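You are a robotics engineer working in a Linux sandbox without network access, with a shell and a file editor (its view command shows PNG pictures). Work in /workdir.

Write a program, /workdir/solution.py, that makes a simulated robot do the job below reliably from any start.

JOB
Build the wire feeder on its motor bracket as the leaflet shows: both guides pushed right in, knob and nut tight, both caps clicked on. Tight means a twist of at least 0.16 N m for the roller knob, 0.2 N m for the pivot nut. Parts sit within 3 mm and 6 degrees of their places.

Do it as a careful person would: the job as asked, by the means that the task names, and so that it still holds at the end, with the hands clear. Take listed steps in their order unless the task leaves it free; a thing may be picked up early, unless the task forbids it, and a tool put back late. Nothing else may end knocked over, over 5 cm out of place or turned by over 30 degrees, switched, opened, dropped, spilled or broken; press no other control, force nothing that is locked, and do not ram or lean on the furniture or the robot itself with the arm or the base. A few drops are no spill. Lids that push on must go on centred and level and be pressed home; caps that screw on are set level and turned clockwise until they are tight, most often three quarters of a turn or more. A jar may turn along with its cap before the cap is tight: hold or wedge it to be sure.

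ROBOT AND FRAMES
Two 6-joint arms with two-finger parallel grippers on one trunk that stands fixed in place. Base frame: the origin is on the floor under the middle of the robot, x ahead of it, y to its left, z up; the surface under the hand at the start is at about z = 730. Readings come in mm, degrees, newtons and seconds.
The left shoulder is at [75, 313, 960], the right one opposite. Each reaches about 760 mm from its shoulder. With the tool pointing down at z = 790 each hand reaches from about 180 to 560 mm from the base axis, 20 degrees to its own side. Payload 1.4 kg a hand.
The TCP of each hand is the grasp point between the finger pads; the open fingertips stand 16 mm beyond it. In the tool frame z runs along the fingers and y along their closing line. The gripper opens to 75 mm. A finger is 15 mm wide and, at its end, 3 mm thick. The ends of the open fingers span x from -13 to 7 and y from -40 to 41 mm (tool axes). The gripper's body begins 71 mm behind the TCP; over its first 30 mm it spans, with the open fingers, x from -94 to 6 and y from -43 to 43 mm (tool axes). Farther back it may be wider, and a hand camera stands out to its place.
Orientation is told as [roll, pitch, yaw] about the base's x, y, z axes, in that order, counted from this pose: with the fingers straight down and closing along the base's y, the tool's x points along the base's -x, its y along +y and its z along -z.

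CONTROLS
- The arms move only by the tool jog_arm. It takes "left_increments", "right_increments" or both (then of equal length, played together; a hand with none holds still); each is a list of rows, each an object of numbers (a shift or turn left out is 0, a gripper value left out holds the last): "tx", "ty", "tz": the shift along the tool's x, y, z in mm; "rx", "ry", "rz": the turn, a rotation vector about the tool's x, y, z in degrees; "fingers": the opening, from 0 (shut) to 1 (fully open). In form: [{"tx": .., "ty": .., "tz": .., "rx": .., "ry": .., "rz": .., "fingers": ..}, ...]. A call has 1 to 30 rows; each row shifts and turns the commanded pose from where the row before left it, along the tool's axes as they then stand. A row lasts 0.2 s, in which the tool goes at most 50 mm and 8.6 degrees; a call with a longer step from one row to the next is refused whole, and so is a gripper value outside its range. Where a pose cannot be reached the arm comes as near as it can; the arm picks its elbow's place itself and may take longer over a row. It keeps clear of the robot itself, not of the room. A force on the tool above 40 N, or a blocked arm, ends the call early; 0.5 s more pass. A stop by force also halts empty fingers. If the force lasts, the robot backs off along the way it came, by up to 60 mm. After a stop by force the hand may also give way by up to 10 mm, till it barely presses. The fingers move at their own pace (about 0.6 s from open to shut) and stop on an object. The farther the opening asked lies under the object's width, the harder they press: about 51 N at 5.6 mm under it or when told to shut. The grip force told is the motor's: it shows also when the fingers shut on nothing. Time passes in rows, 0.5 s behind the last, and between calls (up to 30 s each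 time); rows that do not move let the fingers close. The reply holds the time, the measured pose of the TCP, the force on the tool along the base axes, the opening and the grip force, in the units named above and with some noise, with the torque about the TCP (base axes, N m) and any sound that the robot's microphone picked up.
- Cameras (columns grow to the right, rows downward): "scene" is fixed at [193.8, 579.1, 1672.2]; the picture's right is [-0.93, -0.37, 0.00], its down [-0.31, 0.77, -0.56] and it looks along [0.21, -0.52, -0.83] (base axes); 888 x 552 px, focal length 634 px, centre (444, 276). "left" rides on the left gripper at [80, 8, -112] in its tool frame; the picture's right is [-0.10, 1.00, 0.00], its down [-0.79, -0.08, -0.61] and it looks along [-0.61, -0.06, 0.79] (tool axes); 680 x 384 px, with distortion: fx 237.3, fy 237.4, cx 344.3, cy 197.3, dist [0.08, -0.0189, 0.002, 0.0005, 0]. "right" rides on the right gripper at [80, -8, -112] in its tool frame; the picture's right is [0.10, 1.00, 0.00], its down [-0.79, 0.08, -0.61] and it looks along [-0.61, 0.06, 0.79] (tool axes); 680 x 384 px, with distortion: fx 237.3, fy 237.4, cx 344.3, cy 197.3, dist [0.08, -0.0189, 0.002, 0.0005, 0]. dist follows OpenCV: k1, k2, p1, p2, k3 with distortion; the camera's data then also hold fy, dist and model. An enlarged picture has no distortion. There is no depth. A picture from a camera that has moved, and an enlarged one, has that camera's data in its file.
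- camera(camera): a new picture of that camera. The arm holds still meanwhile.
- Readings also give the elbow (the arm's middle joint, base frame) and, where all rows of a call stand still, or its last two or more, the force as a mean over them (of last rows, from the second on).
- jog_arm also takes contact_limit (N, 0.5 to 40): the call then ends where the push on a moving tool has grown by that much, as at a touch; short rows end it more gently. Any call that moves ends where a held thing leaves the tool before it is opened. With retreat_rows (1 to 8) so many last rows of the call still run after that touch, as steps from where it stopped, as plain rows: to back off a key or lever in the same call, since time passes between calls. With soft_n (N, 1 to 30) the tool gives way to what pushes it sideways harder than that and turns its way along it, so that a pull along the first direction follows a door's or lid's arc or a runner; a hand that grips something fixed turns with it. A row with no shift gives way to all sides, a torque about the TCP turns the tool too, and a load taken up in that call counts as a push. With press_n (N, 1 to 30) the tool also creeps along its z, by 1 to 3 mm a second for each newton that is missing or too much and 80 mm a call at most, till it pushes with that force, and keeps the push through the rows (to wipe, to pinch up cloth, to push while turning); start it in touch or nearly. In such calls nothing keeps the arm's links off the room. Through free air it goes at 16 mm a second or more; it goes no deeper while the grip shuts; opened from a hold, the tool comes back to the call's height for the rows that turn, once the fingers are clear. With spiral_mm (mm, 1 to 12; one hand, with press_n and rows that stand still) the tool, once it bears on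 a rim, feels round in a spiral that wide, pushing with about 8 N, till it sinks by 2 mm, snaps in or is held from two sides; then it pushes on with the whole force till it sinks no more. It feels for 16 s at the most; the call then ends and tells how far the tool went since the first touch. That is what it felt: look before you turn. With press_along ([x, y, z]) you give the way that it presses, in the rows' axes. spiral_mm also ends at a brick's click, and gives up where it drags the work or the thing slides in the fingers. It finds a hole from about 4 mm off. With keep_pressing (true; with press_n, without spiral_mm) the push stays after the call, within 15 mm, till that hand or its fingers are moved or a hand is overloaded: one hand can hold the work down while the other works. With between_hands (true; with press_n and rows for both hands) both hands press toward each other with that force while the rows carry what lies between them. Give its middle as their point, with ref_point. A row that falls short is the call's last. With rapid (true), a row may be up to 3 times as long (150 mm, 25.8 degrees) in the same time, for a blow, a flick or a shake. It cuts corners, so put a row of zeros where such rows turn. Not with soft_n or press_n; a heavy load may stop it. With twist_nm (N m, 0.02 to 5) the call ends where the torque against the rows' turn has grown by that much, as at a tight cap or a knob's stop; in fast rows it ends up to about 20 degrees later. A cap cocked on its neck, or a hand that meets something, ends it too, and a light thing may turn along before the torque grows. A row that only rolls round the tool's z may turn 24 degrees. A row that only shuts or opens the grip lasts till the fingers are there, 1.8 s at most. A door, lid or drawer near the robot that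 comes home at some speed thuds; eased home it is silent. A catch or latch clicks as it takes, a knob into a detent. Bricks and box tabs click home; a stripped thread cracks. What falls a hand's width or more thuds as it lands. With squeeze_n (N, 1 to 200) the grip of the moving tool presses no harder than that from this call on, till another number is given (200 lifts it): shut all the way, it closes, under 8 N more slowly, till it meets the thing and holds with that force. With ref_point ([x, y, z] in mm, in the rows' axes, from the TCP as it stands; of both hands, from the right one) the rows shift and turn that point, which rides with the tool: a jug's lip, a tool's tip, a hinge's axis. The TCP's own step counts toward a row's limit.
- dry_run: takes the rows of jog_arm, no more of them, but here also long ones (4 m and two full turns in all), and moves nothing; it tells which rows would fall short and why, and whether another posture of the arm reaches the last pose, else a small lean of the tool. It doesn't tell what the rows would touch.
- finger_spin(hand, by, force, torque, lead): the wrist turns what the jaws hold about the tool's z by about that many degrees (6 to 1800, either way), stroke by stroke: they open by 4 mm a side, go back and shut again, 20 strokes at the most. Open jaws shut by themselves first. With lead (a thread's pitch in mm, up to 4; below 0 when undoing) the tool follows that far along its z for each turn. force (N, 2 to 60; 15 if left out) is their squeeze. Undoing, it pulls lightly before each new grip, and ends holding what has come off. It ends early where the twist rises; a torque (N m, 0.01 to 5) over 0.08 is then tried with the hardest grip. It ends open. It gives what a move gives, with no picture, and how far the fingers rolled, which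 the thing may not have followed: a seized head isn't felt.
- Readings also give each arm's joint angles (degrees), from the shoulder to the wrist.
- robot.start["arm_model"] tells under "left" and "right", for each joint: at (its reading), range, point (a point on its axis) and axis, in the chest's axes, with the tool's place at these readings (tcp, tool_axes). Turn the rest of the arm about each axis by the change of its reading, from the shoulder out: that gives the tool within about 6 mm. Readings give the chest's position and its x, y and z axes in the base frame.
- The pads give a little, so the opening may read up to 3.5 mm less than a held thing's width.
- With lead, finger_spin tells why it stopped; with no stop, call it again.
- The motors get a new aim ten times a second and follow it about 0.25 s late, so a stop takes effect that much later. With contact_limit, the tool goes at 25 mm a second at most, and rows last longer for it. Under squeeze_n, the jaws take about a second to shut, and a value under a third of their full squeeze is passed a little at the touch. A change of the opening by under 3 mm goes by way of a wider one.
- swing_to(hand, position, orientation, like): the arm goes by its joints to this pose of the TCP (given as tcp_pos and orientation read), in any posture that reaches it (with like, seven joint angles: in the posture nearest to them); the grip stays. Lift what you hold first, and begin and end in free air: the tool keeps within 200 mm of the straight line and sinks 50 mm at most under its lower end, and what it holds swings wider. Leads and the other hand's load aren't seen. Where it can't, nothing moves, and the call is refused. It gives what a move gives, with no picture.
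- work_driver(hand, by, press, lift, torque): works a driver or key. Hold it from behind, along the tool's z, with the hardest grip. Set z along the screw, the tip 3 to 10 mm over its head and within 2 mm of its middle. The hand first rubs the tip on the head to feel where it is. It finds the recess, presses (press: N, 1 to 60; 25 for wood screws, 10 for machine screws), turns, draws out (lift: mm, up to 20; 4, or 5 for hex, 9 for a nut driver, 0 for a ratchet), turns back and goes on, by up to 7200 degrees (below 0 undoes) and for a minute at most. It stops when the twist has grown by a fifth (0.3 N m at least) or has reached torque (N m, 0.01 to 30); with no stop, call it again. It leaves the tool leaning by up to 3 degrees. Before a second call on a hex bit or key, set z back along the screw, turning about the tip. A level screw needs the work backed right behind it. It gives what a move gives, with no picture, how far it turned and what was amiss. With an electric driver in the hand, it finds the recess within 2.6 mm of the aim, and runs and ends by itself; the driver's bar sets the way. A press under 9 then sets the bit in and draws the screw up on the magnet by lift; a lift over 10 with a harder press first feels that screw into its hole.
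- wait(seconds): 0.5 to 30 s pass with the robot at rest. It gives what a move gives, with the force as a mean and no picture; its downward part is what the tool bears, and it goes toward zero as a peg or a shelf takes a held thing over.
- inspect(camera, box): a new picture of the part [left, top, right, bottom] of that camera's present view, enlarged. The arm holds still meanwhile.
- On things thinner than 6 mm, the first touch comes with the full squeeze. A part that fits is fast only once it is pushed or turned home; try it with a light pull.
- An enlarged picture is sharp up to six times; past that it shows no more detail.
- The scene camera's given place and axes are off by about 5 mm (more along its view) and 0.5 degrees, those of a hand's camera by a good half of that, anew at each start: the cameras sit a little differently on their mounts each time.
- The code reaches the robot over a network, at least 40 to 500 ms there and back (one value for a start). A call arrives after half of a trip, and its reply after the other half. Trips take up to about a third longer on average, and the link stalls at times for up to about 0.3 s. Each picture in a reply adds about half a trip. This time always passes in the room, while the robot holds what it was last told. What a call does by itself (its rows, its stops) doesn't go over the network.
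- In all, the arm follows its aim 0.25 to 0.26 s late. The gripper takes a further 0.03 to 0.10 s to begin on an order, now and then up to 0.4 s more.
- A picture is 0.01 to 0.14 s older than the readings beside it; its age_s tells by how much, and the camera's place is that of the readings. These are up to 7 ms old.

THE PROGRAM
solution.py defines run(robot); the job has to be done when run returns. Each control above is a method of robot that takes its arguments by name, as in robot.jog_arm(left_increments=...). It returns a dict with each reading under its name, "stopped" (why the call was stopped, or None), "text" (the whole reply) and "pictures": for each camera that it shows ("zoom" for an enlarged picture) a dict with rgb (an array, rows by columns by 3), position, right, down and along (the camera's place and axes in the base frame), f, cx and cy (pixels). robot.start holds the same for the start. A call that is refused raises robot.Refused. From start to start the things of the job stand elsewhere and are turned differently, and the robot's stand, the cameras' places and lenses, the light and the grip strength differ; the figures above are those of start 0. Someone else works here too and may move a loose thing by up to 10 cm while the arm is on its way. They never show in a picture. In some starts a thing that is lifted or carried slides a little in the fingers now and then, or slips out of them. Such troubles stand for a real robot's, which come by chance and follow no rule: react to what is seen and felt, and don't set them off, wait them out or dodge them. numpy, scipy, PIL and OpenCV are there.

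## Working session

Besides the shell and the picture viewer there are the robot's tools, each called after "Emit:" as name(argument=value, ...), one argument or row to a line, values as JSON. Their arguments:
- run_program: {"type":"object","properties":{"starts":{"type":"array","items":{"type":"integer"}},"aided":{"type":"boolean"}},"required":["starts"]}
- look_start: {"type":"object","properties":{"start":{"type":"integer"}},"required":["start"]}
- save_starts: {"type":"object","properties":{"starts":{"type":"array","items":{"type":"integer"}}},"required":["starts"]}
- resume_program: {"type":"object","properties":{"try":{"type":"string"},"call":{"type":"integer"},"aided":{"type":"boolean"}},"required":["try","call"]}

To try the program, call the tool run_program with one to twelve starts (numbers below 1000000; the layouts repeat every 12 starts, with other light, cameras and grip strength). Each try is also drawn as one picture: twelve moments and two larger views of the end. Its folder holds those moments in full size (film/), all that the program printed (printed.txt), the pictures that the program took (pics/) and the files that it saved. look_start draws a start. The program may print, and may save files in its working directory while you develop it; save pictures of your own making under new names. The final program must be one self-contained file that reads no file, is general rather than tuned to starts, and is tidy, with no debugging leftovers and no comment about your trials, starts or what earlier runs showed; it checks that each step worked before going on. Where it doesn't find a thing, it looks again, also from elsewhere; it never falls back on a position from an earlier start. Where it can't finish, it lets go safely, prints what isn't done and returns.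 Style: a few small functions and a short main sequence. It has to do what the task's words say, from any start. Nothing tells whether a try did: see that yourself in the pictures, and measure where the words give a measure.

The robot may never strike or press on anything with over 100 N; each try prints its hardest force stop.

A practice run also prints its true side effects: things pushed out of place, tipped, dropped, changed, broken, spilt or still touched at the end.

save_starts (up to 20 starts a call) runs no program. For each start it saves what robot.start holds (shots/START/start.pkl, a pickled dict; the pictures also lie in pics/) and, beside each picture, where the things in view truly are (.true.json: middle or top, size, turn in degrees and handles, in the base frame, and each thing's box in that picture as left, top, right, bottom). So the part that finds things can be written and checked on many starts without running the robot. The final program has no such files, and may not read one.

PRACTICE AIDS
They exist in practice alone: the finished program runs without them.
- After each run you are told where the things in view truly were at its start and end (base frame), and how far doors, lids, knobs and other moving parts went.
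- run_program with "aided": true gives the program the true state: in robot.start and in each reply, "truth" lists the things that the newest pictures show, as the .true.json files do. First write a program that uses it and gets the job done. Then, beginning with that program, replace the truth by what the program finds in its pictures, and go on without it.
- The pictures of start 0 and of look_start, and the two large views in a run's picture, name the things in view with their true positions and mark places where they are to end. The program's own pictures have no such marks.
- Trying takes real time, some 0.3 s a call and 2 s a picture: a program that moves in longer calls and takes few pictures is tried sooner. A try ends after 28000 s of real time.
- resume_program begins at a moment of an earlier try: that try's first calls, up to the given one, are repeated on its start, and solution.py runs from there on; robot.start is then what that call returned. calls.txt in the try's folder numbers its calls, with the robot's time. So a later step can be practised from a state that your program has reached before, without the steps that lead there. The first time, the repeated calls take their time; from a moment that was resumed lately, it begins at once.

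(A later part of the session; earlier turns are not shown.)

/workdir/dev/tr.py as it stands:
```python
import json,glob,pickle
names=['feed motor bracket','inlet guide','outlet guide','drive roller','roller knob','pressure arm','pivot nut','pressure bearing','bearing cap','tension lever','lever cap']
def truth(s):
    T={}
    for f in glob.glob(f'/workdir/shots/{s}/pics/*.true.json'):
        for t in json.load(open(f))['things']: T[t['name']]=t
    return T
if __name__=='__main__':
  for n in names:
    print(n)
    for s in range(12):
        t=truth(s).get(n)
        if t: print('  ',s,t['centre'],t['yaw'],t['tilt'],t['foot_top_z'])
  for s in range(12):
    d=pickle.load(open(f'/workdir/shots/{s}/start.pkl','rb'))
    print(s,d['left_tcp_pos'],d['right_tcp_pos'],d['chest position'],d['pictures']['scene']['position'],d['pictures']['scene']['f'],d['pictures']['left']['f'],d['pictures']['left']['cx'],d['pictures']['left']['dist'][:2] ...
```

```bash
cd /workdir && cat dev/b1.py dev/p3.py dev/g2.py dev/c1.py dev/p0.py; python3 dev/tr.py
```

```text
from dv import *
def make(sx,sy,tx1,tx2,ty,sz,sr,pz,px0,px1,py0,py1,ix0,ix1,ox0,ox1,cy0,cy1,cz,lx,ly,lz,lr,lt,ltr,hx,hy,colz,colr,bx,by,bz,ox,oy,orad,x0,y0,wy,wz,wr,vx,vy,vr,vt,ht,hr):
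    S=joined(ring(sz,sr).at(shift(x,y,0)) for x,y in((sx,sy),(-sx,sy),(tx1,ty),(tx2,ty)))
    S+=box((px0,px1),(py0,py1),(pz-6,pz),0)+box((ix0,ix1),(cy0,cy1),(pz-3,cz),0)+box((ox0,ox1),(cy0,cy1),(pz-3,cz),0)
    S+=joined(ring(x,wr,Z*s).at(shift(0,wy,wz)@turn(Y,90)) for x,s in((ix0,-1),(ix1,1),(ox0,-1),(ox1,1)))
    S+=(cylinder(pz,lz,lr,0)+cylinder(lz,lt,ltr,0,(0,1))).at(shift(lx,ly,0))
    S+=(cylinder(pz,colz,colr,0,(0,1))+cylinder(colz,83,5,0).plain()+cylinder(83,ht,hr,0,(0,1))).at(shift(hx,hy,0))
    S+=(cylinder(pz,82,4,0).plain()+cylinder(82,vt,vr,0,(0,1))).at(shift(vx,vy,0))
    S+=(box((-bx,bx),(-by,by),(0,bz),0)+joined(ring(bz,orad).at(shift(a*ox,b*oy,0)) for a in(-1,1) for b in(-1,1))).at(shift(x0,y0,0))
    S+=box((-28,28),(-65,-9),(4,pz-6),0).plain()+box((-55,57),(59,63),(4,pz-6),0).plain()
    return S
par=dict(sx=24.,sy=-55.3,tx1=21.5,tx2=-18.6,ty=51.3,sz=69.,sr=3.5,pz=68.,px0=-61.,px1=61.,py0=-65.,py1=63.,ix0=-60.,ix1=-43.5,ox0=44.,ox1=60.5,cy0=-29.,cy1=-12.,cz=88.5,lx=47.4,ly=-47.1,lz=88.,lr=7.,lt=103.,ltr=3.,hx=0.,hy=-37.,colz=73.,colr=8.,bx=85.,by=80.,bz=4.,ox=74.,oy=69.,orad=3.5,x0=0.,y0=0.,wy=-20.5,wz=79.,wr=4.5,vx=-43.7,vy=15.1,vr=3.,vt=93.,ht=95.,hr=3.)
if __name__=='__main__':
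  S=make(**par);obs=[];meta=[]
  for s,B in((2,shift(404,-28,730)@turn(Z,-102)),(3,shift(415,-29,730)@turn(Z,42))):
    for h,r,p in pickle.load(open(f'../runs/007_start{s}/views.pkl','rb')):
        pic=Picture(p);G=inv(kin.campose(p))@B;t=time.time();best=(G,0)
        # coarse: shift in the picture that makes the screws bright on dark
        g=np.log(pic.rgb.mean(2)+10);u=pic.project(carry(G,[[24,-55.3,69],[-24,-55.3,69],[21.5,51.3,69],[-18.6,51.3,69],[-43.7,15,90],[0,-37,85]]))
        d=cv2.dilate(np.minimum(cv2.GaussianBlur(g,(0,0),4)-cv2.medianBlur((g*40).astype(np.uint8),41)/40,.7)*(cv2.medianBlur(pic.rgb.mean(2).astype(np.uint8),41)<80),np.ones((11,11)))
        sc=sum(cv2.getRectSubPix(d.astype(np.float32),(121,121),tuple(map(float,x))) for x in u if pic.shows(x));sc=cv2.GaussianBlur(sc,(0,0),4)
        dv_,du=np.array(np.unravel_index(sc.argmax(),sc.shape))-60
        G=turn([-dv_,du,0],57.3/pic.focal)@G
        T,q=fit_edges(S,G,[pic],6,(10,10,10,4,4,4))
        obs.append([[pic],T,Shape()]);meta.append((s,h,r,p,B,q))
  print(np.array([m[-1] for m in meta]),time.time()-t)
  good=[o for o,m in zip(obs,meta) if m[-1]>.17]
  refine(make,par,good,fixed=('bx','bz','y0'),iters=6)
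  refine(make,par,good,fixed=('bx','bz','y0'),iters=5,reach=.8)
  pickle.dump((par,obs,meta),open('b1.pkl','wb'))
  S=make(**par)
  show([draw(obs[i][0][0],S,obs[i][1],k=1.3) for i in(5,8,14,40)])
from p0 import *
import tr
def roller(r1,z2,rb,rb2,zb,g1,g0,h=12.):
    return cylinder(.8,z2,15,0)+cone(z2,15,h,r1,0,(0,1))+ring(h,rb)+ring(g1,15,Z,True)+ring(g0,15,Z,True)
def bearing(r1,z2,ra,rb,rc,h=9.): return cylinder(.5,z2,13,0)+cone(z2,13,h,r1,0,(0,0))+ring(h,ra)+ring(h,rb)+ring(h,rc)
def knob(rk,k0,k1,rt,zt,r1): return cylinder(0,k0,8,0,(1,0))+cylinder(k0,k1,rk,0)+cylinder(14,zt,rt,0)+cone(zt,rt,17,r1,0,(0,1))
def nut(rk,k0,k1,r1,rb): return cylinder(0,k0,7,0,(1,0))+cylinder(k0,k1,rk,0)+cone(k1,rk,15,r1,0,(0,1))+ring(15,rb)
def cap(z0,g0,g1,z2,r1): return cylinder(z0,z2,7,0)+cone(z2,7,12,r1,0,(0,1))+ring(g0,7,Z,True)+ring(g1,7,Z,True)
def guide(h0,h1,rh,rs,zs,rt,rb,re): return cylinder(h0,h1,rh,0)+cone(h1,rh,18,re,0,(0,0))+ring(18,rb)+cylinder(zs,h0,rs,0,(0,0))+cone(-36,rt,zs,rs,0,(1,0))
def arm(rh,zh,rb,bw,bz,t0,t1,ty,tz,px,py,pr,pz,pt,f0,f1,f2,f3,fw,fz,fb):
    S=cylinder(0,zh,rh,0)+ring(zh,rb)+box((7,102),(-bw,bw),(0,bz),0)+box((t0,t1),(ty,-5),(0,tz),0)
    S+=(cylinder(tz,pz-1.1,pr,0,(0,1))+cone(pz-1.1,pr,pz,pt,0,(0,1))).at(shift(px,py,0))
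    return S+box((f0,f3),(-fw,fw),(bz,fb),0)+box((f0,f1),(-fw,fw),(fb,fz),0)+box((f2,f3),(-fw,fw),(fb,fz),0)
def lever(re,he,rb,rr,s0,rs,h0,h1,rh):
    S=cylinder(6,s0,rr,0,(0,0))+cylinder(s0,h0,rs,0,(1,0))+cylinder(h0,h1,rh,0)
    return S.at(turn(X,-90))+cylinder(-he,he,re,0)+ring(he,rb)+ring(-he,rb,-Z)
D={'drive roller':(roller,dict(r1=14.2,z2=11.2,rb=5.9,rb2=5.2,zb=11.2,g1=7.,g0=5.),(),shift(0,0,-6)),
 'pressure bearing':(bearing,dict(r1=12.4,z2=8.4,ra=10.8,rb=6.8,rc=4.4),('r1',),shift(0,0,-4.5)),
 'roller knob':(knob,dict(rk=13.5,k0=5.,k1=12.5,rt=12.5,zt=16.,r1=11.7),('rk',),shift(0,0,-8.5)),
 'pivot nut':(nut,dict(rk=12.5,k0=4.5,k1=13.5,r1=11.4,rb=3.6),('rk',),shift(0,0,-7.5)),
 'bearing cap':(cap,dict(z0=.4,g0=8.8,g1=9.8,z2=11.3,r1=6.3),(),shift(0,0,-6)),
 'lever cap':(cap,dict(z0=.4,g0=8.8,g1=9.8,z2=11.3,r1=6.3),(),shift(0,0,-6)),
 'inlet guide':(guide,dict(h0=.4,h1=17.4,rh=7.,rs=4.,zs=-27.,rt=2.,rb=2.8,re=6.4),('h1','re'),None),
 'outlet guide':(guide,dict(h0=.4,h1=17.4,rh=7.,rs=4.,zs=-27.,rt=2.,rb=2.8,re=6.4),('h1','re'),None),
 'pressure arm':(arm,dict(rh=9.,zh=14.,rb=4.7,bw=6.,bz=13.,t0=35.,t1=55.,ty=-31.,tz=7.,px=45.,py=-22.,pr=4.,pz=25.,pt=2.9,f0=83.,f1=88.,f2=96.,f3=101.,fw=6.,fz=29.,fb=20.),(),shift(-46.5,11,-14.5)),
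 'tension lever':(lever,dict(re=8.,he=4.,rb=3.6,rr=3.,s0=72.,rs=7.,h0=80.5,h1=109.3,rh=10.),('h1',),None)}
OBS={}
for n,(make,par,fixed,C) in D.items():
    S=make(**par);obs=[]
    for s,h,r,p in get(n):
        t=tr.truth(s)[n];pic=Picture(p);W=shift(t['centre'])@turn(Z,t['yaw'])
        if (s,n)==(6,'pressure arm') and len(obs)>8: W=shift(293,219,744)@turn(Z,-129)
        Cs=[C] if C is not None else [turn(Z,a)@turn(Y,-96)@shift(0,0,9) for a in(0,180)] if 'guide' in n else [turn(Z,a)@turn(X,4)@shift(0,-51,0) for a in(0,180)]
        g=cv2.GaussianBlur(pic.rgb,(0,0),2);gx,gy=cv2.Sobel(g,-1,1,0),cv2.Sobel(g,-1,0,1)
        maps=[np.pad(np.minimum(cv2.dilate(norm(gx*np.cos(a)+gy*np.sin(a),axis=2),np.ones((5,5))),60),400) for a in np.arange(8)*np.pi/8]
        cand=[]
        for c in Cs:
          for dz in(-6,0,6):
            G=shift(0,0,dz)@inv(kin.campose(p))@W@c;e=edge_searches(S,G,[pic],Shape(),1)
            if not e: continue
            e=e[0];k=np.round(np.arctan2(e.normals[:,1],e.normals[:,0])/np.pi*8).astype(int)%8
            sc=sum(maps[a][int(v)+250:int(v)+551:3,int(u)+250:int(u)+551:3] for a,(u,v) in zip(k,e.pixels))
            dv_,du=np.array(np.unravel_index(sc.argmax(),sc.shape))*3-150
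            G=shift(du*G[2,3]/pic.focal,dv_*G[2,3]/pic.focal,0)@G
            cand+=[fit_edges(S,G,[pic],rc,(6,6,6,5,5,5)) for rc in(1.5,3)]
        T,q=max(cand,key=lambda x:x[1]);obs.append([[pic],T,Shape()]);print(round(q,2),end=' ')
    print(n);refine(make,par,obs,fixed,iters=8,reach=.9,hold=1.);OBS[n]=(par,obs)
pickle.dump(OBS,open('p3.pkl','wb'))
def crop(n,i,k=1.5,w=440):
    par,obs=OBS[n];pic=obs[i][0][0];S=D[n][0](**par);u=pic.project(carry(obs[i][1],S.corners()));c=(u.max(0)+u.min(0))/2;k=w/(np.ptp(u,axis=0).max()+20)
    return cv2.getRectSubPix(draw(pic,S,obs[i][1],k=k),(w,w),tuple(map(float,c*k)))
show([crop(n,i) for n,i in (('drive roller',1),('drive roller',5),('pressure bearing',2),('roller knob',3),('pivot nut',3),('bearing cap',4),('outlet guide',1),('inlet guide',4),('pressure arm',5),('pressure arm',7),('pressure arm',1),('tension lever',5))],4)
from p0 import *
from g1 import polyline
def make(w,x0,x1,x2,t0,t1,t2,zk,xa,ya,xb,yb,xc,yc,xt):
    S=Shape()
    for s in (1,-1):
        y=w/2;m=np.array([1,s,1])
        S+=polyline(np.array([[xa,y+ya,16],[-5,y+ya,16]])*m,X,X)+polyline(np.array([[xb,y+yb,14],[xc,y+yc,-14]])*m,X,X)
        S+=polyline(np.array([[x0,y+t0,14],[x1,y+t1,zk],[x2,y+t2,-40]])*m,X,X)+polyline(np.array([[xt,y,15.5],[xt,y+2.5,15.5]])*m,X,X)
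    return S
par=dict(x0=6.,x1=7.,x2=8.,t0=3.2,t1=8.8,t2=20.,zk=-12.,xa=5.,ya=0.,xb=-8.,yb=0.,xc=-36.,yc=1.,xt=5.7)
keys=[k for k in par if k not in('xa',)]
H={}
for s,h,r,p in get('owntip'):
    if r[h+'_gripper_width']>5: H.setdefault((s,h),[]).append((Picture(p),round(r[h+'_gripper_width']),inv(kin.campose(p))@kin.read(h,r)))
off={}
for k,L in H.items():
    pic,w,G=L[0];G=G.copy()
    T,q=max((fit_edges(make(w,**par),G@shift(a,b,0),[pic],4,(4,4,4,.001,.001,.001)) for a in(-4,0,4) for b in(-4,0,4)),key=lambda x:x[1]);off[k]=(inv(G)@T)[:3,3]
for it,sp in enumerate((1,.8,.6,.4,.3,.3,.25,.25,.25)):
    A=[];b=[]
    for i,(k,L) in enumerate(H.items()):
        for pic,w,_ in L:
            T=L[0][2]@shift(off[k]);S=make(w,**par);P,Tn=S.edges[:,0],S.edges[:,1]
            D=np.array([(make(w,**{**par,c:par[c]+1e-5}).edges[:,0]-P)/1e-5 for c in keys]);f=pic.shows(pic.project(carry(T,P)))
            g,wt,J=EdgeSearch(pic,P[f],Tn[f],T,2*sp).match(T,sp*.7);r=np.zeros((len(g),3*len(H)));r[:,3*i:3*i+3]=J[:,:3]
            A.append(np.c_[r,np.einsum('ni,kni->nk',J[:,:3],D[:,f])]*np.sqrt(wt)[:,None]);b.append(g*np.sqrt(wt))
    A=np.vstack(A);b=np.concatenate(b);d=np.linalg.solve(A.T@A+np.diag([.001]*18+[.1]*len(keys)),A.T@b)
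    for i,k in enumerate(H): off[k]=off[k]+d[3*i:3*i+3]
    for c,v in zip(keys,d[18:]): par[c]+=v
print(b.std(),{k:round(float(v),2) for k,v in par.items()},off)
O=[]
for f in glob.glob('../shots/*/start.pkl'):
    d=pickle.load(open(f,'rb'))
    for h in('left','right'):
        p=d['pictures'][h];K=np.array([[p['f'],0,p['cx']-.5],[0,p['fy'],p['cy']-.5],[0,0,1]]);K2=np.array([[600,0,339.5],[0,600,199.5],[0,0,1.]])
        pic=Picture(dict(rgb=cv2.undistort(p['rgb'],K,p['dist'],None,K2),f=600,cx=340,cy=200));G=inv(kin.campose(p))@kin.read(h,d)
        T,q=max((fit_edges(make(75,**par),G@shift(a,b,0),[pic],4,(4,4,4,.001,.001,.001)) for a in(-4,0,4) for b in(-4,0,4)),key=lambda x:x[1]);O.append([*(inv(G)@T)[:3,3],q,*inv(G)[:3,3]])
O=np.array(O);O=O[O[:,3]>.5];print(len(O),O.mean(0),np.median(O,0),O.std(0))
from dv import *
from kin import frames,fk,ik,read,campose
par,obs,meta=pickle.load(open('b1.pkl','rb'))
def grav(h,q):
    F=frames(h,q)
    ms=[(1,1.5,(0,0,132)),(2,1.0,(122,0,55)),(3,.45,(0,0,-55)),(4,.4,(0,0,-20)),(5,.7,(10,0,-75))]
    t=np.zeros(6)
    for j,a in enumerate((2,1,1,1,0,2)):
        for l,m,c in ms:
            if l>=j: t[j]+=F[j][:3,a]@np.cross((carry(F[l],c)-F[j][:3,3])/1000,[0,0,-9.8*m])
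    return t
for s in (2,3):
  for h in ('left','right'):
    D=[(o[1],m) for o,m in zip(obs,meta) if m[0]==s and m[1]==h and m[-1]>.38]
    Q=np.array([ik(h,read(h,m[2])) for _,m in D]);M=inv(read(h,D[0][1][2]))@campose(D[0][1][3])
    G=np.array([grav(h,q) for q in Q]);true=[m[4]@inv(T) for T,m in D]
    E=np.array([to_step(inv(fk(h,q))@t@inv(M)) for q,t in zip(Q,true)])
    print(s,h,len(D),'raw',E.mean(0),E.std(0))
    if s==2 and h=='right':
        for q,t,g in zip(Q,true,G): print(q,ik(h,t@inv(M))-q,g[1:])
    for mode in (0,1,2):
        def f(x):
            R=[to_step(inv(fk(h,q+x[:6]+(mode>0)*x[6:12]*g+(mode>1)*x[21:27]*np.tanh(g/.02))@from_step(x[12:18]))@shift(x[18],x[19],0)@shift(410,-28,0)@turn(Z,x[20])@shift(-410,28,0)@t@inv(M)) for q,g,t in zip(Q,G,true)]
            return np.r_[(np.array(R)/[.4,.4,.4,.15,.15,.15]).ravel(),x[:6]/3,x[6:12]/1,x[12:18]/[3,3,3,.3,.3,.3],x[18:21]/.3,x[21:]/.5]
        r=least_squares(f,np.zeros(27));x=r.x
        print('  ',mode,(r.fun[:6*len(D)].reshape(-1,6)*[.4,.4,.4,.15,.15,.15]).std(0),'off',x[:6],'c',x[7:12],'m',x[12:18],'b',x[22:] if mode>1 else '')
from dv import *
V={s:pickle.load(open(f'../runs/009_start{s}/views.pkl','rb')) for s in (2,3,6)}
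def get(n,cams=('left','right'),ss=(2,3,6)): return [(s,h,r,p) for s in ss for m,h,r,p in V[s] if m==n and h in cams]
if __name__=='__main__':
    a=[p['rgb'] for s,h,r,p in get('grip',('scene',))];b=[p['rgb'] for s,h,r,p in get('tip',('scene',))]
    mont([x[:,120:770] for x in a[::2]+a[5:6]]+[x[:,120:770] for x in b[1::2]+b[4:5]],'v/m.png',4,.68)
    mont([p['rgb'] for s,h,r,p in get('pressure arm')]+[cv2.resize(p['rgb'],(618,384)) for s,h,r,p in get('pressure arm',('scene',))],'v/m2.png',3,.85)
feed motor bracket
   0 [394.0, -7.0, 781.0] 84.0 0 [730.0, 832.0]
   1 [463.0, -117.0, 781.0] -87.0 0 [730.0, 832.0]
   2 [404.0, -28.0, 781.0] -102.0 0 [730.0, 832.0]
   3 [415.0, -29.0, 781.0] 42.0 0 [730.0, 832.0]
   4 [363.0, -101.0, 781.0] -83.0 0 [730.0, 832.0]
   5 [482.0, -23.0, 781.0] -92.0 0 [730.0, 832.0]
   6 [422.0, -55.0, 781.0] -45.0 0 [730.0, 832.0]
   7 [508.0, -21.0, 781.0] -80.0 0 [730.0, 832.0]
   8 [361.0, 54.0, 781.0] 18.0 0 [730.0, 832.0]
   9 [410.0, -110.0, 781.0] -90.0 0 [730.0, 832.0]
   10 [425.0, 26.0, 781.0] -78.0 0 [730.0, 832.0]
   11 [426.0, -57.0, 781.0] -83.0 0 [730.0, 832.0]
inlet guide
   0 [468.0, 400.0, 736.0] -22.0 12 [725.0, 746.0]
   1 [487.0, 124.0, 746.0] -164.0 7 [735.0, 756.0]
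   2 [566.0, 283.0, 736.0] -154.0 12 [725.0, 746.0]
   3 [560.0, 261.0, 736.0] 112.0 43 [723.0, 748.0]
   4 [462.0, 225.0, 736.0] -7.0 146 [723.0, 748.0]
   5 [578.0, 370.0, 736.0] -102.0 12 [725.0, 746.0]
   6 [515.0, 224.0, 746.0] 109.0 6 [736.0, 755.0]
   7 [512.0, 274.0, 746.0] 117.0 6 [736.0, 755.0]
   8 [483.0, 391.0, 736.0] -154.0 56 [724.0, 748.0]
   9 [563.0, 148.0, 736.0] 121.0 12 [725.0, 746.0]
   10 [473.0, 369.0, 736.0] -155.0 12 [725.0, 746.0]
   11 [620.0, 223.0, 745.0] 9.0 19 [729.0, 761.0]
outlet guide
   0 [446.0, -211.0, 746.0] -168.0 12 [735.0, 756.0]
   1 [456.0, -394.0, 746.0] 127.0 12 [735.0, 756.0]
   2 [383.0, -188.0, 736.0] -143.0 6 [726.0, 745.0]
   3 [449.0, -187.0, 746.0] 99.0 12 [735.0, 756.0]
   4 [512.0, -262.0, 736.0] -81.0 6 [726.0, 745.0]
   5 [445.0, -179.0, 746.0] -146.0 12 [735.0, 756.0]
   6 [422.0, -286.0, 746.0] 177.0 6 [736.0, 755.0]
   7 [332.0, -174.0, 746.0] 20.0 12 [735.0, 756.0]
   8 [389.0, -104.0, 741.0] 44.0 15 [729.0, 754.0]
   9 [426.0, -305.0, 746.0] 62.0 12 [735.0, 756.0]
   10 [317.0, -267.0, 746.0] -10.0 6 [736.0, 755.0]
   11 [544.0, -212.0, 746.0] 102.0 12 [735.0, 756.0]
drive roller
   0 [611.0, 370.0, 736.0] 93.0 0 [730.0, 742.0]
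   1 [236.0, -65.0, 736.0] -176.0 0 [730.0, 742.0]
   2 [572.0, 2.0, 736.0] -159.0 0 [730.0, 742.0]
   3 [242.0, 78.0, 736.0] -37.0 0 [730.0, 742.0]
   4 [458.0, 136.0, 746.0] -88.0 0 [740.0, 752.0]
   5 [636.0, 63.0, 736.0] -162.0 0 [730.0, 742.0]
   6 [542.0, 298.0, 736.0] 126.0 0 [730.0, 742.0]
   7 [465.0, 132.0, 741.0] -161.0 23 [728.0, 754.0]
   8 [545.0, 180.0, 736.0] 37.0 0 [730.0, 742.0]
   9 [261.0, 226.0, 736.0] -21.0 0 [730.0, 742.0]
   10 [239.0, 23.0, 736.0] -164.0 0 [730.0, 742.0]
   11 [483.0, 318.0, 736.0] -112.0 0 [730.0, 742.0]
roller knob
   0 [298.0, 237.0, 738.0] -139.0 0 [730.0, 747.0]
   1 [303.0, -70.0, 738.0] 81.0 0 [730.0, 747.0]
   2 [337.0, 140.0, 748.0] -90.0 0 [740.0, 757.0]
   3 [263.0, 225.0, 738.0] 164.0 0 [730.0, 747.0]
   4 [282.0, 175.0, 748.0] -74.0 0 [740.0, 757.0]
   5 [333.0, 133.0, 738.0] 40.0 0 [730.0, 747.0]
   6 [374.0, 107.0, 748.0] -13.0 0 [740.0, 757.0]
   7 [326.0, 113.0, 738.0] 152.0 0 [730.0, 747.0]
   8 [290.0, 263.0, 748.0] 170.0 0 [740.0, 757.0]
   9 [336.0, 11.0, 738.0] 64.0 0 [730.0, 747.0]
   10 [251.0, 149.0, 743.0] -102.0 60 [722.0, 764.0]
   11 [370.0, 84.0, 738.0] 54.0 0 [730.0, 747.0]
pressure arm
   0 [368.0, 183.0, 753.0] 72.0 10 [728.0, 777.0]
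   1 [366.0, 235.0, 754.0] -159.0 0 [740.0, 769.0]
   2 [222.0, 230.0, 744.0] -31.0 0 [730.0, 759.0]
   3 [340.0, 337.0, 744.0] 3.0 0 [730.0, 759.0]
   4 [339.0, 88.0, 754.0] -107.0 0 [740.0, 769.0]
   5 [329.0, 305.0, 744.0] -107.0 0 [730.0, 759.0]
   6 [318.0, 245.0, 744.0] -128.0 0 [730.0, 759.0]
   7 [568.0, 378.0, 744.0] -154.0 0 [730.0, 759.0]
   8 [330.0, 394.0, 750.0] 140.0 12 [726.0, 773.0]
   9 [245.0, 9.0, 744.0] -73.0 0 [730.0, 759.0]
   10 [313.0, 253.0, 754.0] 138.0 0 [740.0, 769.0]
   11 [527.0, 169.0, 754.0] 96.0 0 [740.0, 769.0]
pivot nut
   0 [519.0, 217.0, 747.0] 74.0 0 [740.0, 755.0]
   1 [493.0, 12.0, 737.0] -4.0 0 [730.0, 745.0]
   2 [440.0, 120.0, 747.0] 38.0 0 [740.0, 755.0]
   3 [542.0, 119.0, 737.0] 112.0 0 [730.0, 745.0]
   4 [545.0, 108.0, 737.0] 137.0 0 [730.0, 745.0]
   5 [518.0, 187.0, 747.0] 127.0 0 [740.0, 755.0]
   6 [549.0, 168.0, 747.0] -165.0 0 [740.0, 755.0]
   7 [625.0, 182.0, 737.0] -2.0 0 [730.0, 745.0]
   8 [599.0, 235.0, 737.0] -35.0 0 [730.0, 745.0]
   9 [564.0, -17.0, 737.0] -21.0 0 [730.0, 745.0]
   10 [542.0, 199.0, 737.0] -168.0 0 [730.0, 745.0]
   11 [655.0, 24.0, 737.0] 48.0 0 [730.0, 745.0]
pressure bearing
   0 [582.0, -36.0, 734.0] -13.0 0 [730.0, 739.0]
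   1 [295.0, -183.0, 734.0] -86.0 0 [730.0, 739.0]
   2 [286.0, -161.0, 734.0] 139.0 0 [730.0, 739.0]
   3 [239.0, -50.0, 734.0] 109.0 0 [730.0, 739.0]
   4 [503.0, -479.0, 740.0] -82.0 28 [730.0, 751.0]
   5 [335.0, -89.0, 734.0] -12.0 0 [730.0, 739.0]
   6 [537.0, -262.0, 744.0] -88.0 0 [740.0, 749.0]
   7 [591.0, -196.0, 734.0] 125.0 0 [730.0, 739.0]
   8 [250.0, -179.0, 734.0] 10.0 0 [730.0, 739.0]
   9 [571.0, -161.0, 734.0] -62.0 0 [730.0, 739.0]
   10 [373.0, -110.0, 734.0] -67.0 0 [730.0, 739.0]
   11 [640.0, -185.0, 744.0] 77.0 0 [740.0, 749.0]
bearing cap
   0 [306.0, -266.0, 736.0] -108.0 0 [730.0, 742.0]
   1 [257.0, -464.0, 736.0] -141.0 0 [730.0, 742.0]
   2 [258.0, -306.0, 746.0] -8.0 0 [740.0, 752.0]
   3 [272.0, -321.0, 736.0] 140.0 0 [730.0, 742.0]
   4 [472.0, -497.0, 736.0] -105.0 180 [730.0, 742.0]
   5 [307.0, -243.0, 736.0] -92.0 0 [730.0, 742.0]
   6 [299.0, -346.0, 736.0] 138.0 0 [730.0, 742.0]
   7 [296.0, -380.0, 736.0] -9.0 0 [730.0, 742.0]
   8 [244.0, -224.0, 736.0] 9.0 0 [730.0, 742.0]
   9 [271.0, -328.0, 736.0] 139.0 0 [730.0, 742.0]
   10 [177.0, -295.0, 736.0] -1.0 0 [730.0, 742.0]
   11 [324.0, -323.0, 736.0] -17.0 0 [730.0, 742.0]
tension lever
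   0 [601.0, -149.0, 738.0] -140.0 12 [723.0, 753.0]
   1 [285.0, -379.0, 738.0] 5.0 12 [723.0, 753.0]
   2 [249.0, -405.0, 738.0] -161.0 12 [723.0, 753.0]
   3 [281.0, -234.0, 742.0] 143.0 4 [729.0, 755.0]
   4 [284.0, -346.0, 738.0] -7.0 12 [723.0, 753.0]
   5 [587.0, -197.0, 742.0] -74.0 2 [730.0, 755.0]
   6 [563.0, -206.0, 738.0] 80.0 12 [723.0, 753.0]
   7 [261.0, -154.0, 738.0] -3.0 12 [723.0, 753.0]
   8 [470.0, -173.0, 744.0] -39.0 4 [730.0, 757.0]
   9 [455.0, -227.0, 738.0] 84.0 12 [723.0, 753.0]
   10 [224.0, -131.0, 738.0] 104.0 12 [723.0, 753.0]
   11 [602.0, -294.0, 748.0] 121.0 12 [733.0, 763.0]
lever cap
   0 [362.0, -237.0, 746.0] -179.0 0 [740.0, 752.0]
   1 [369.0, -481.0, 736.0] -7.0 0 [730.0, 742.0]
   2 [356.0, -337.0, 746.0] 100.0 0 [740.0, 752.0]
   3 [393.0, -374.0, 736.0] -60.0 0 [730.0, 742.0]
   4 [492.0, -438.0, 746.0] -79.0 0 [740.0, 752.0]
   5 [446.0, -318.0, 746.0] 73.0 0 [740.0, 752.0]
   6 [485.0, -461.0, 736.0] -177.0 0 [730.0, 742.0]
   7 [368.0, -295.0, 746.0] 52.0 0 [740.0, 752.0]
   8 [417.0, -267.0, 746.0] -149.0 0 [740.0, 752.0]
   9 [412.0, -391.0, 746.0] 115.0 0 [740.0, 752.0]
   10 [356.0, -331.0, 746.0] -136.0 0 [740.0, 752.0]
   11 [432.0, -371.0, 736.0] 14.0 0 [730.0, 742.0]
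0 [240.8, 489.9, 972.9] [278.2, -437.7, 972.3] [0.0, -0.1, 959.9] [ 193.8  579.1 1672.2] 634.1 237.3 344.3 [ 0.08   -0.0189]
1 [264.1, 64.8, 975.6] [297.0, -260.1, 1020.5] [-0.1, -0.0, 960.1] [   3.9 -686.2 1482.1] 654.9 237.3 344.3 [ 0.08   -0.0189]
2 [302.7, 131.9, 975.0] [302.9, -138.7, 974.2] [0.0, -0.1, 959.9] [ 267.8 -955.5 1267.7] 689.1 237.3 344.3 [ 0.08   -0.0189]
3 [304.3, 137.7, 975.7] [256.4, -82.5, 1020.1] [-0.0, 0.0, 960.1] [ 163.2 -756.6 1351.3] 611.2 237.3 344.3 [ 0.08   -0.0189]
4 [291.2, 421.7, 1020.3] [332.0, -213.9, 974.4] [0.1, 0.1, 960.0] [ 2.000e+00 -3.207e+02  2.172e+03] 758.3 237.3 344.3 [ 0.08   -0.0189]
5 [249.5, 111.2, 1019.6] [275.9, -446.8, 1005.5] [-0.1, -0.0, 960.1] [ 189.9  727.8 1371.3] 598.4 237.3 344.3 [ 0.08   -0.0189]
6 [312.3, 112.1, 976.1] [256.0, -471.9, 972.4] [0.0, 0.0, 960.0] [  22.2 -862.  1056.6] 746.7 237.3 344.3 [ 0.08   -0.0189]
7 [286.2, 177.4, 1017.9] [276.2, -438.8, 971.0] [-0.1, 0.1, 960.1] [ 188.8  999.4 1694.1] 758.3 237.3 344.3 [ 0.08   -0.0189]
8 [301.2, 258.9, 1031.9] [270.7, -29.9, 976.0] [0.3, -0.1, 960.1] [ 130.6 -608.7 1361.3] 622.7 237.3 344.3 [ 0.08   -0.0189]
9 [272.6, 41.7, 974.7] [329.7, -217.7, 974.0] [-0.0, -0.1, 960.0] [  56.9 -699.7 1390.4] 758.3 237.3 344.3 [ 0.08   -0.0189]
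10 [294.7, 162.1, 997.7] [264.3, -85.4, 1030.6] [-0.2, -0.0, 960.0] [ 271.7 -855.6 1110.6] 703.6 237.3 344.3 [ 0.08   -0.0189]
11 [315.4, 107.1, 975.7] [306.0, -130.4, 975.2] [0.2, -0.1, 960.0] [ 275.2 -664.  1449.4] 573.6 237.3 344.3 [ 0.08   -0.0189]
```

View /workdir/start0/pics/000_scene.png

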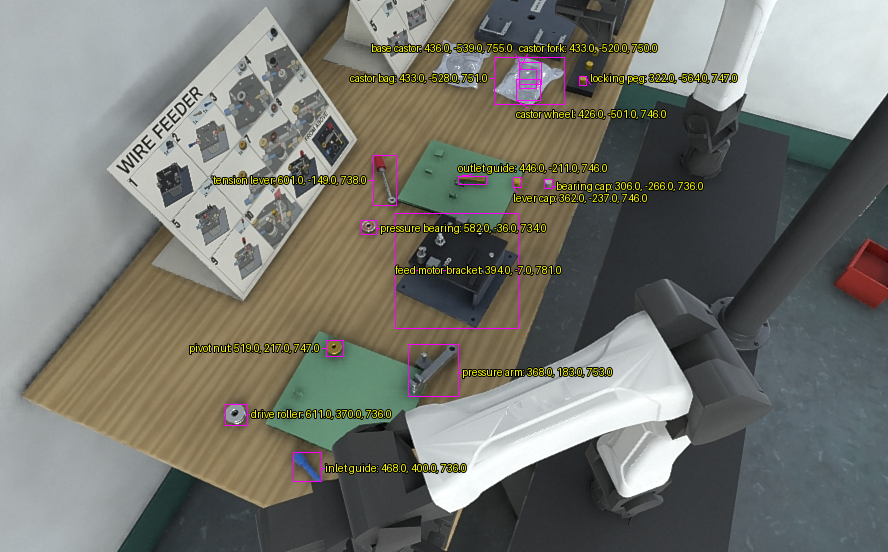

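View /workdir/dev/v/m.png

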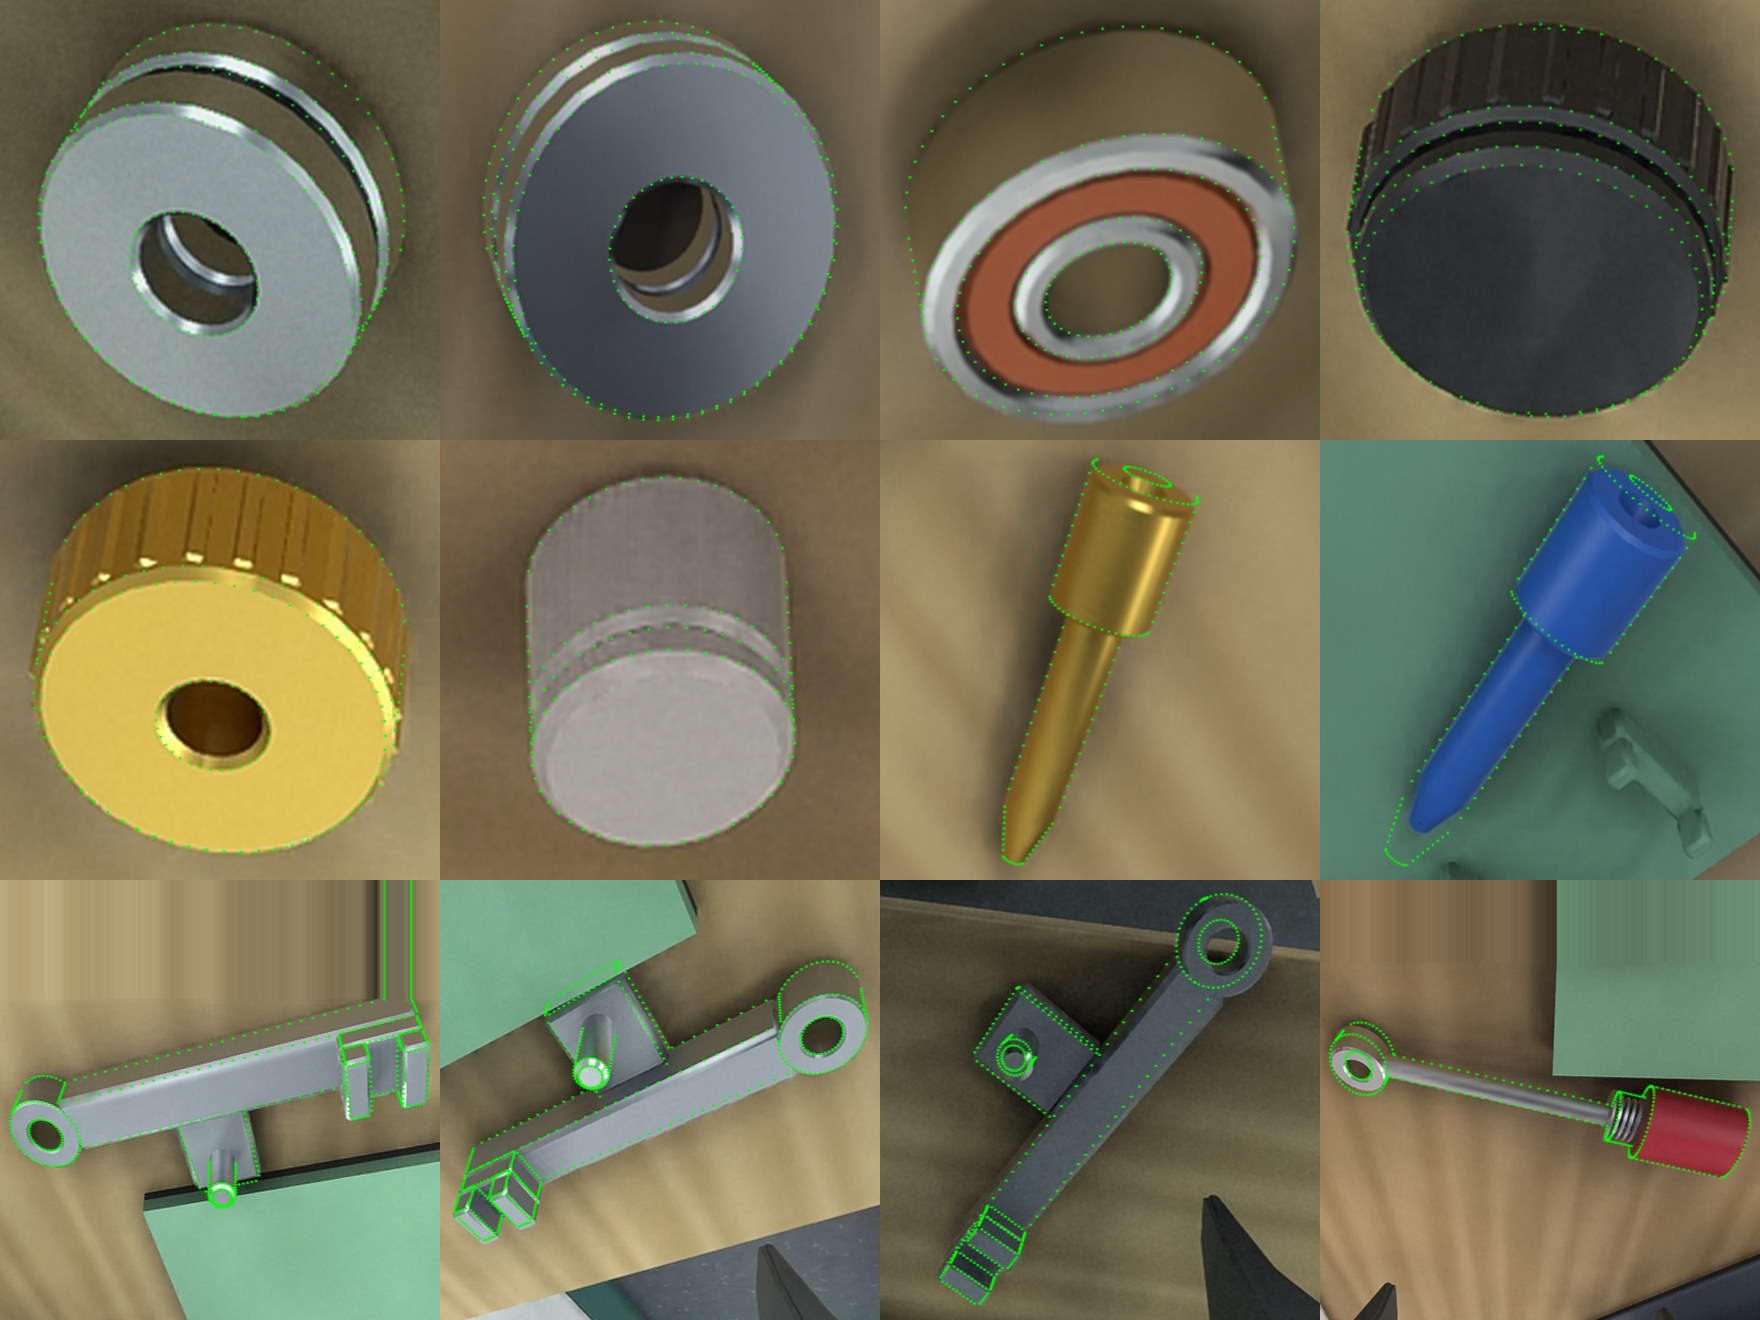

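```bash
cd /workdir && cat solution.py; ls runs/009_start2 runs/009_start2/pics | head -80; ls dev/v; cat shots/0/pics/*scene*.true.json | python3 -c "
import json,sys
d=json.load(sys.stdin)
print(d.keys())
for t in d['things']: print(t)"
```

```text
import sys; sys.path.insert(0,'/workdir/dev')
from kin import *
import os,tr
def run(robot):
    s=int(os.getcwd().split('start')[-1]);TR=tr.truth(s%12)
    rng=np.random.default_rng(s)
    arms={h:Arm(robot,h) for h in SIDE}
    park=lambda h:pose([230,420*SIDE[h],980],[0,0,30*SIDE[h]])
    out=[]
    S=campose(robot.start['pictures']['scene'])
    strip=lambda r:{k:v for k,v in r.items() if k!='pictures'}
    if s==6:
        A=arms['right']
        for yaw in (-120,-75,-30,15,60):
            for f in (1,.2):
                A.swing(pose([256,-470,900],[0,0,yaw]));r=A.path([A.cmd]*4,fingers=f)
                out.append(('grip','scene',strip(r),zoom(robot,'scene',inv(S)@A.now@[-10,0,-60,1],1.6)))
                out.append(('tip','scene',strip(r),zoom(robot,'scene',inv(S)@A.now@[0,0,-5,1],5)))
    for h in SIDE: arms[h].swing(park(h))
    for n in tr.names: out.append((n,'scene',None,zoom(robot,'scene',inv(S)@[*TR[n]['centre'],1],6)))
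    for h in SIDE:
        A=arms[h];M=mount(robot,h)
        A.swing(pose([400,300*SIDE[h],860],[0,10,0]))
        for f in (1,.6,.2,0):
            r=A.path([A.cmd]*4,fingers=f)
            out.append(('own',h,strip(r),zoom(robot,h,inv(M)@[0,0,0,1],1)))
            out.append(('owntip',h,strip(r),zoom(robot,h,inv(M)@[0,0,0,1],3.3)))
        A.path([A.cmd]*4,fingers=1)
        for n in tr.names[1:]:
            c=np.array([*TR[n]['centre'],1.])
            if (c[1]>0)!=(h=='left'): continue
            k=0
            for _ in range(3000):
                T=pose([0,0,0],[rng.uniform(-25,25),rng.uniform(-40,38),rng.uniform(-150,150)])
                T[:3,3]=c[:3]-T[:3,:3]@[rng.uniform(0,50),rng.uniform(-10,10),rng.uniform(20,70)]
                if T[2,3]<795 or (T@M)[2,3]<830 or not ok(ik(h,T),5) or not ok(ik(h,shift(0,0,880-T[2,3])@T),3): continue
                P=np.array([T@[x,y,z,1] for x,y,z in ((0,40,16),(0,-40,16),(90,0,-112),(-94,45,-71),(-94,-45,-71))])
                if np.any((np.linalg.norm(P[:,:2]-TR[tr.names[0]]['centre'][:2],axis=1)<110)&(P[:,2]<860)) or P[:,0].max()>620: continue
                try: A.swing(shift(0,0,880-T[2,3])@T);r=A.line(T)
                except robot.Refused as e: continue
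                out.append((n,h,strip(r),zoom(robot,h,inv(A.now@M)@c,2 if n in('pressure arm','tension lever') else 3.5)))
                A.line(shift(0,0,880-T[2,3])@T)
                k+=1
                if k>=(4 if n=='pressure arm' else 2): break
        A.swing(park(h))
    pickle.dump(out,open('views.pkl','wb'))
runs/009_start2:
calls.txt
film
film.png
pics
printed.txt
solution.py
views.pkl

runs/009_start2/pics:
000_left.json
000_left.png
000_right.json
000_right.png
000_scene.json
000_scene.png
003_zoom.json
003_zoom.png
004_zoom.json
004_zoom.png
005_zoom.json
005_zoom.png
006_zoom.json
006_zoom.png
007_zoom.json
007_zoom.png
008_zoom.json
008_zoom.png
009_zoom.json
009_zoom.png
011_zoom.json
011_zoom.png
012_zoom.json
012_zoom.png
013_zoom.json
013_zoom.png
014_zoom.json
014_zoom.png
017_zoom.json
017_zoom.png
018_zoom.json
018_zoom.png
021_zoom.json
021_zoom.png
022_zoom.json
022_zoom.png
024_zoom.json
024_zoom.png
025_zoom.json
025_zoom.png
027_zoom.json
027_zoom.png
028_zoom.json
028_zoom.png
034_zoom.json
034_zoom.png
038_zoom.json
038_zoom.png
043_zoom.json
043_zoom.png
048_zoom.json
048_zoom.png
053_zoom.json
053_zoom.png
057_zoom.json
057_zoom.png
062_zoom.json
062_zoom.png
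068_zoom.json
068_zoom.png
073_zoom.json
073_zoom.png
077_zoom.json
077_zoom.png
082_zoom.json
082_zoom.png
087_zoom.json
087_zoom.png
093_zoom.json
093_zoom.png
leaf0.png
leaf1.png
m.png
m2.png
scenes0.png
scenes1.png
scenes2.png
dict_keys(['time_s', 'things'])
{'name': 'feed motor bracket', 'centre': [394.0, -7.0, 781.0], 'size': [170.0, 160.0, 102.0], 'yaw': 84.0, 'tilt': 0, 'foot_top_z': [730.0, 832.0], 'box': [395, 213, 518, 328]}
{'name': 'drive roller', 'centre': [611.0, 370.0, 736.0], 'size': [30.0, 30.0, 12.0], 'yaw': 93.0, 'tilt': 0, 'foot_top_z': [730.0, 742.0], 'box': [225, 404, 247, 425]}
{'name': 'inlet guide', 'centre': [468.0, 400.0, 736.0], 'size': [54.0, 14.0, 14.0], 'yaw': -22.0, 'tilt': 12, 'foot_top_z': [725.0, 746.0], 'box': [293, 452, 321, 481]}
{'name': 'outlet guide', 'centre': [446.0, -211.0, 746.0], 'size': [54.0, 14.0, 14.0], 'yaw': -168.0, 'tilt': 12, 'foot_top_z': [735.0, 756.0], 'box': [458, 176, 486, 184]}
{'name': 'pressure arm', 'centre': [368.0, 183.0, 753.0], 'size': [111.0, 40.0, 29.0], 'yaw': 72.0, 'tilt': 10, 'foot_top_z': [728.0, 777.0], 'box': [408, 344, 458, 396]}
{'name': 'pressure bearing', 'centre': [582.0, -36.0, 734.0], 'size': [26.0, 26.0, 9.0], 'yaw': -13.0, 'tilt': 0, 'foot_top_z': [730.0, 739.0], 'box': [361, 220, 376, 234]}
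{'name': 'tension lever', 'centre': [601.0, -149.0, 738.0], 'size': [20.0, 118.0, 20.0], 'yaw': -140.0, 'tilt': 12, 'foot_top_z': [723.0, 753.0], 'box': [373, 155, 396, 205]}
{'name': 'roller knob', 'centre': [298.0, 237.0, 738.0], 'size': [27.0, 27.0, 17.0], 'yaw': -139.0, 'tilt': 0, 'foot_top_z': [730.0, 747.0]}
{'name': 'pivot nut', 'centre': [519.0, 217.0, 747.0], 'size': [25.0, 25.0, 15.0], 'yaw': 74.0, 'tilt': 0, 'foot_top_z': [740.0, 755.0], 'box': [326, 340, 343, 356]}
{'name': 'bearing cap', 'centre': [306.0, -266.0, 736.0], 'size': [14.0, 14.0, 12.0], 'yaw': -108.0, 'tilt': 0, 'foot_top_z': [730.0, 742.0], 'box': [544, 179, 552, 188]}
{'name': 'lever cap', 'centre': [362.0, -237.0, 746.0], 'size': [14.0, 14.0, 12.0], 'yaw': -179.0, 'tilt': 0, 'foot_top_z': [740.0, 752.0], 'box': [513, 177, 521, 187]}
{'name': 'locking peg', 'centre': [322.0, -564.0, 747.0], 'size': [14.0, 14.0, 25.0], 'yaw': -90.0, 'tilt': 0, 'foot_top_z': [735.0, 760.0], 'box': [579, 76, 586, 85]}
{'name': 'castor wheel', 'centre': [426.0, -501.0, 746.0], 'moves': 'turns', 'axis': [-0.01, 0.22, 0.98], 'pivot': [426.0, -501.0, 746.0], 'now': -0.1, 'shut_open': [0.0, 360.0], 'box': [516, 79, 540, 100]}
{'name': 'castor bag', 'centre': [433.0, -528.0, 751.0], 'corners': [[493.0, -462.0, 749.0], [390.0, -450.0, 764.0], [368.0, -588.0, 743.0], [481.0, -602.0, 741.0]], 'top_z': 785.0, 'box': [494, 57, 564, 104]}
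{'name': 'castor fork', 'centre': [433.0, -520.0, 750.0], 'moves': 'turns', 'axis': [0.1, 0.97, -0.22], 'pivot': [436.0, -534.0, 754.0], 'now': -1.6, 'shut_open': [0.0, 360.0], 'box': [519, 69, 536, 88]}
{'name': 'base castor', 'centre': [436.0, -539.0, 755.0], 'size': [50.0, 50.0, 4.0], 'yaw': 174.0, 'tilt': 103, 'foot_top_z': [730.0, 780.0], 'box': [519, 62, 541, 84]}
```

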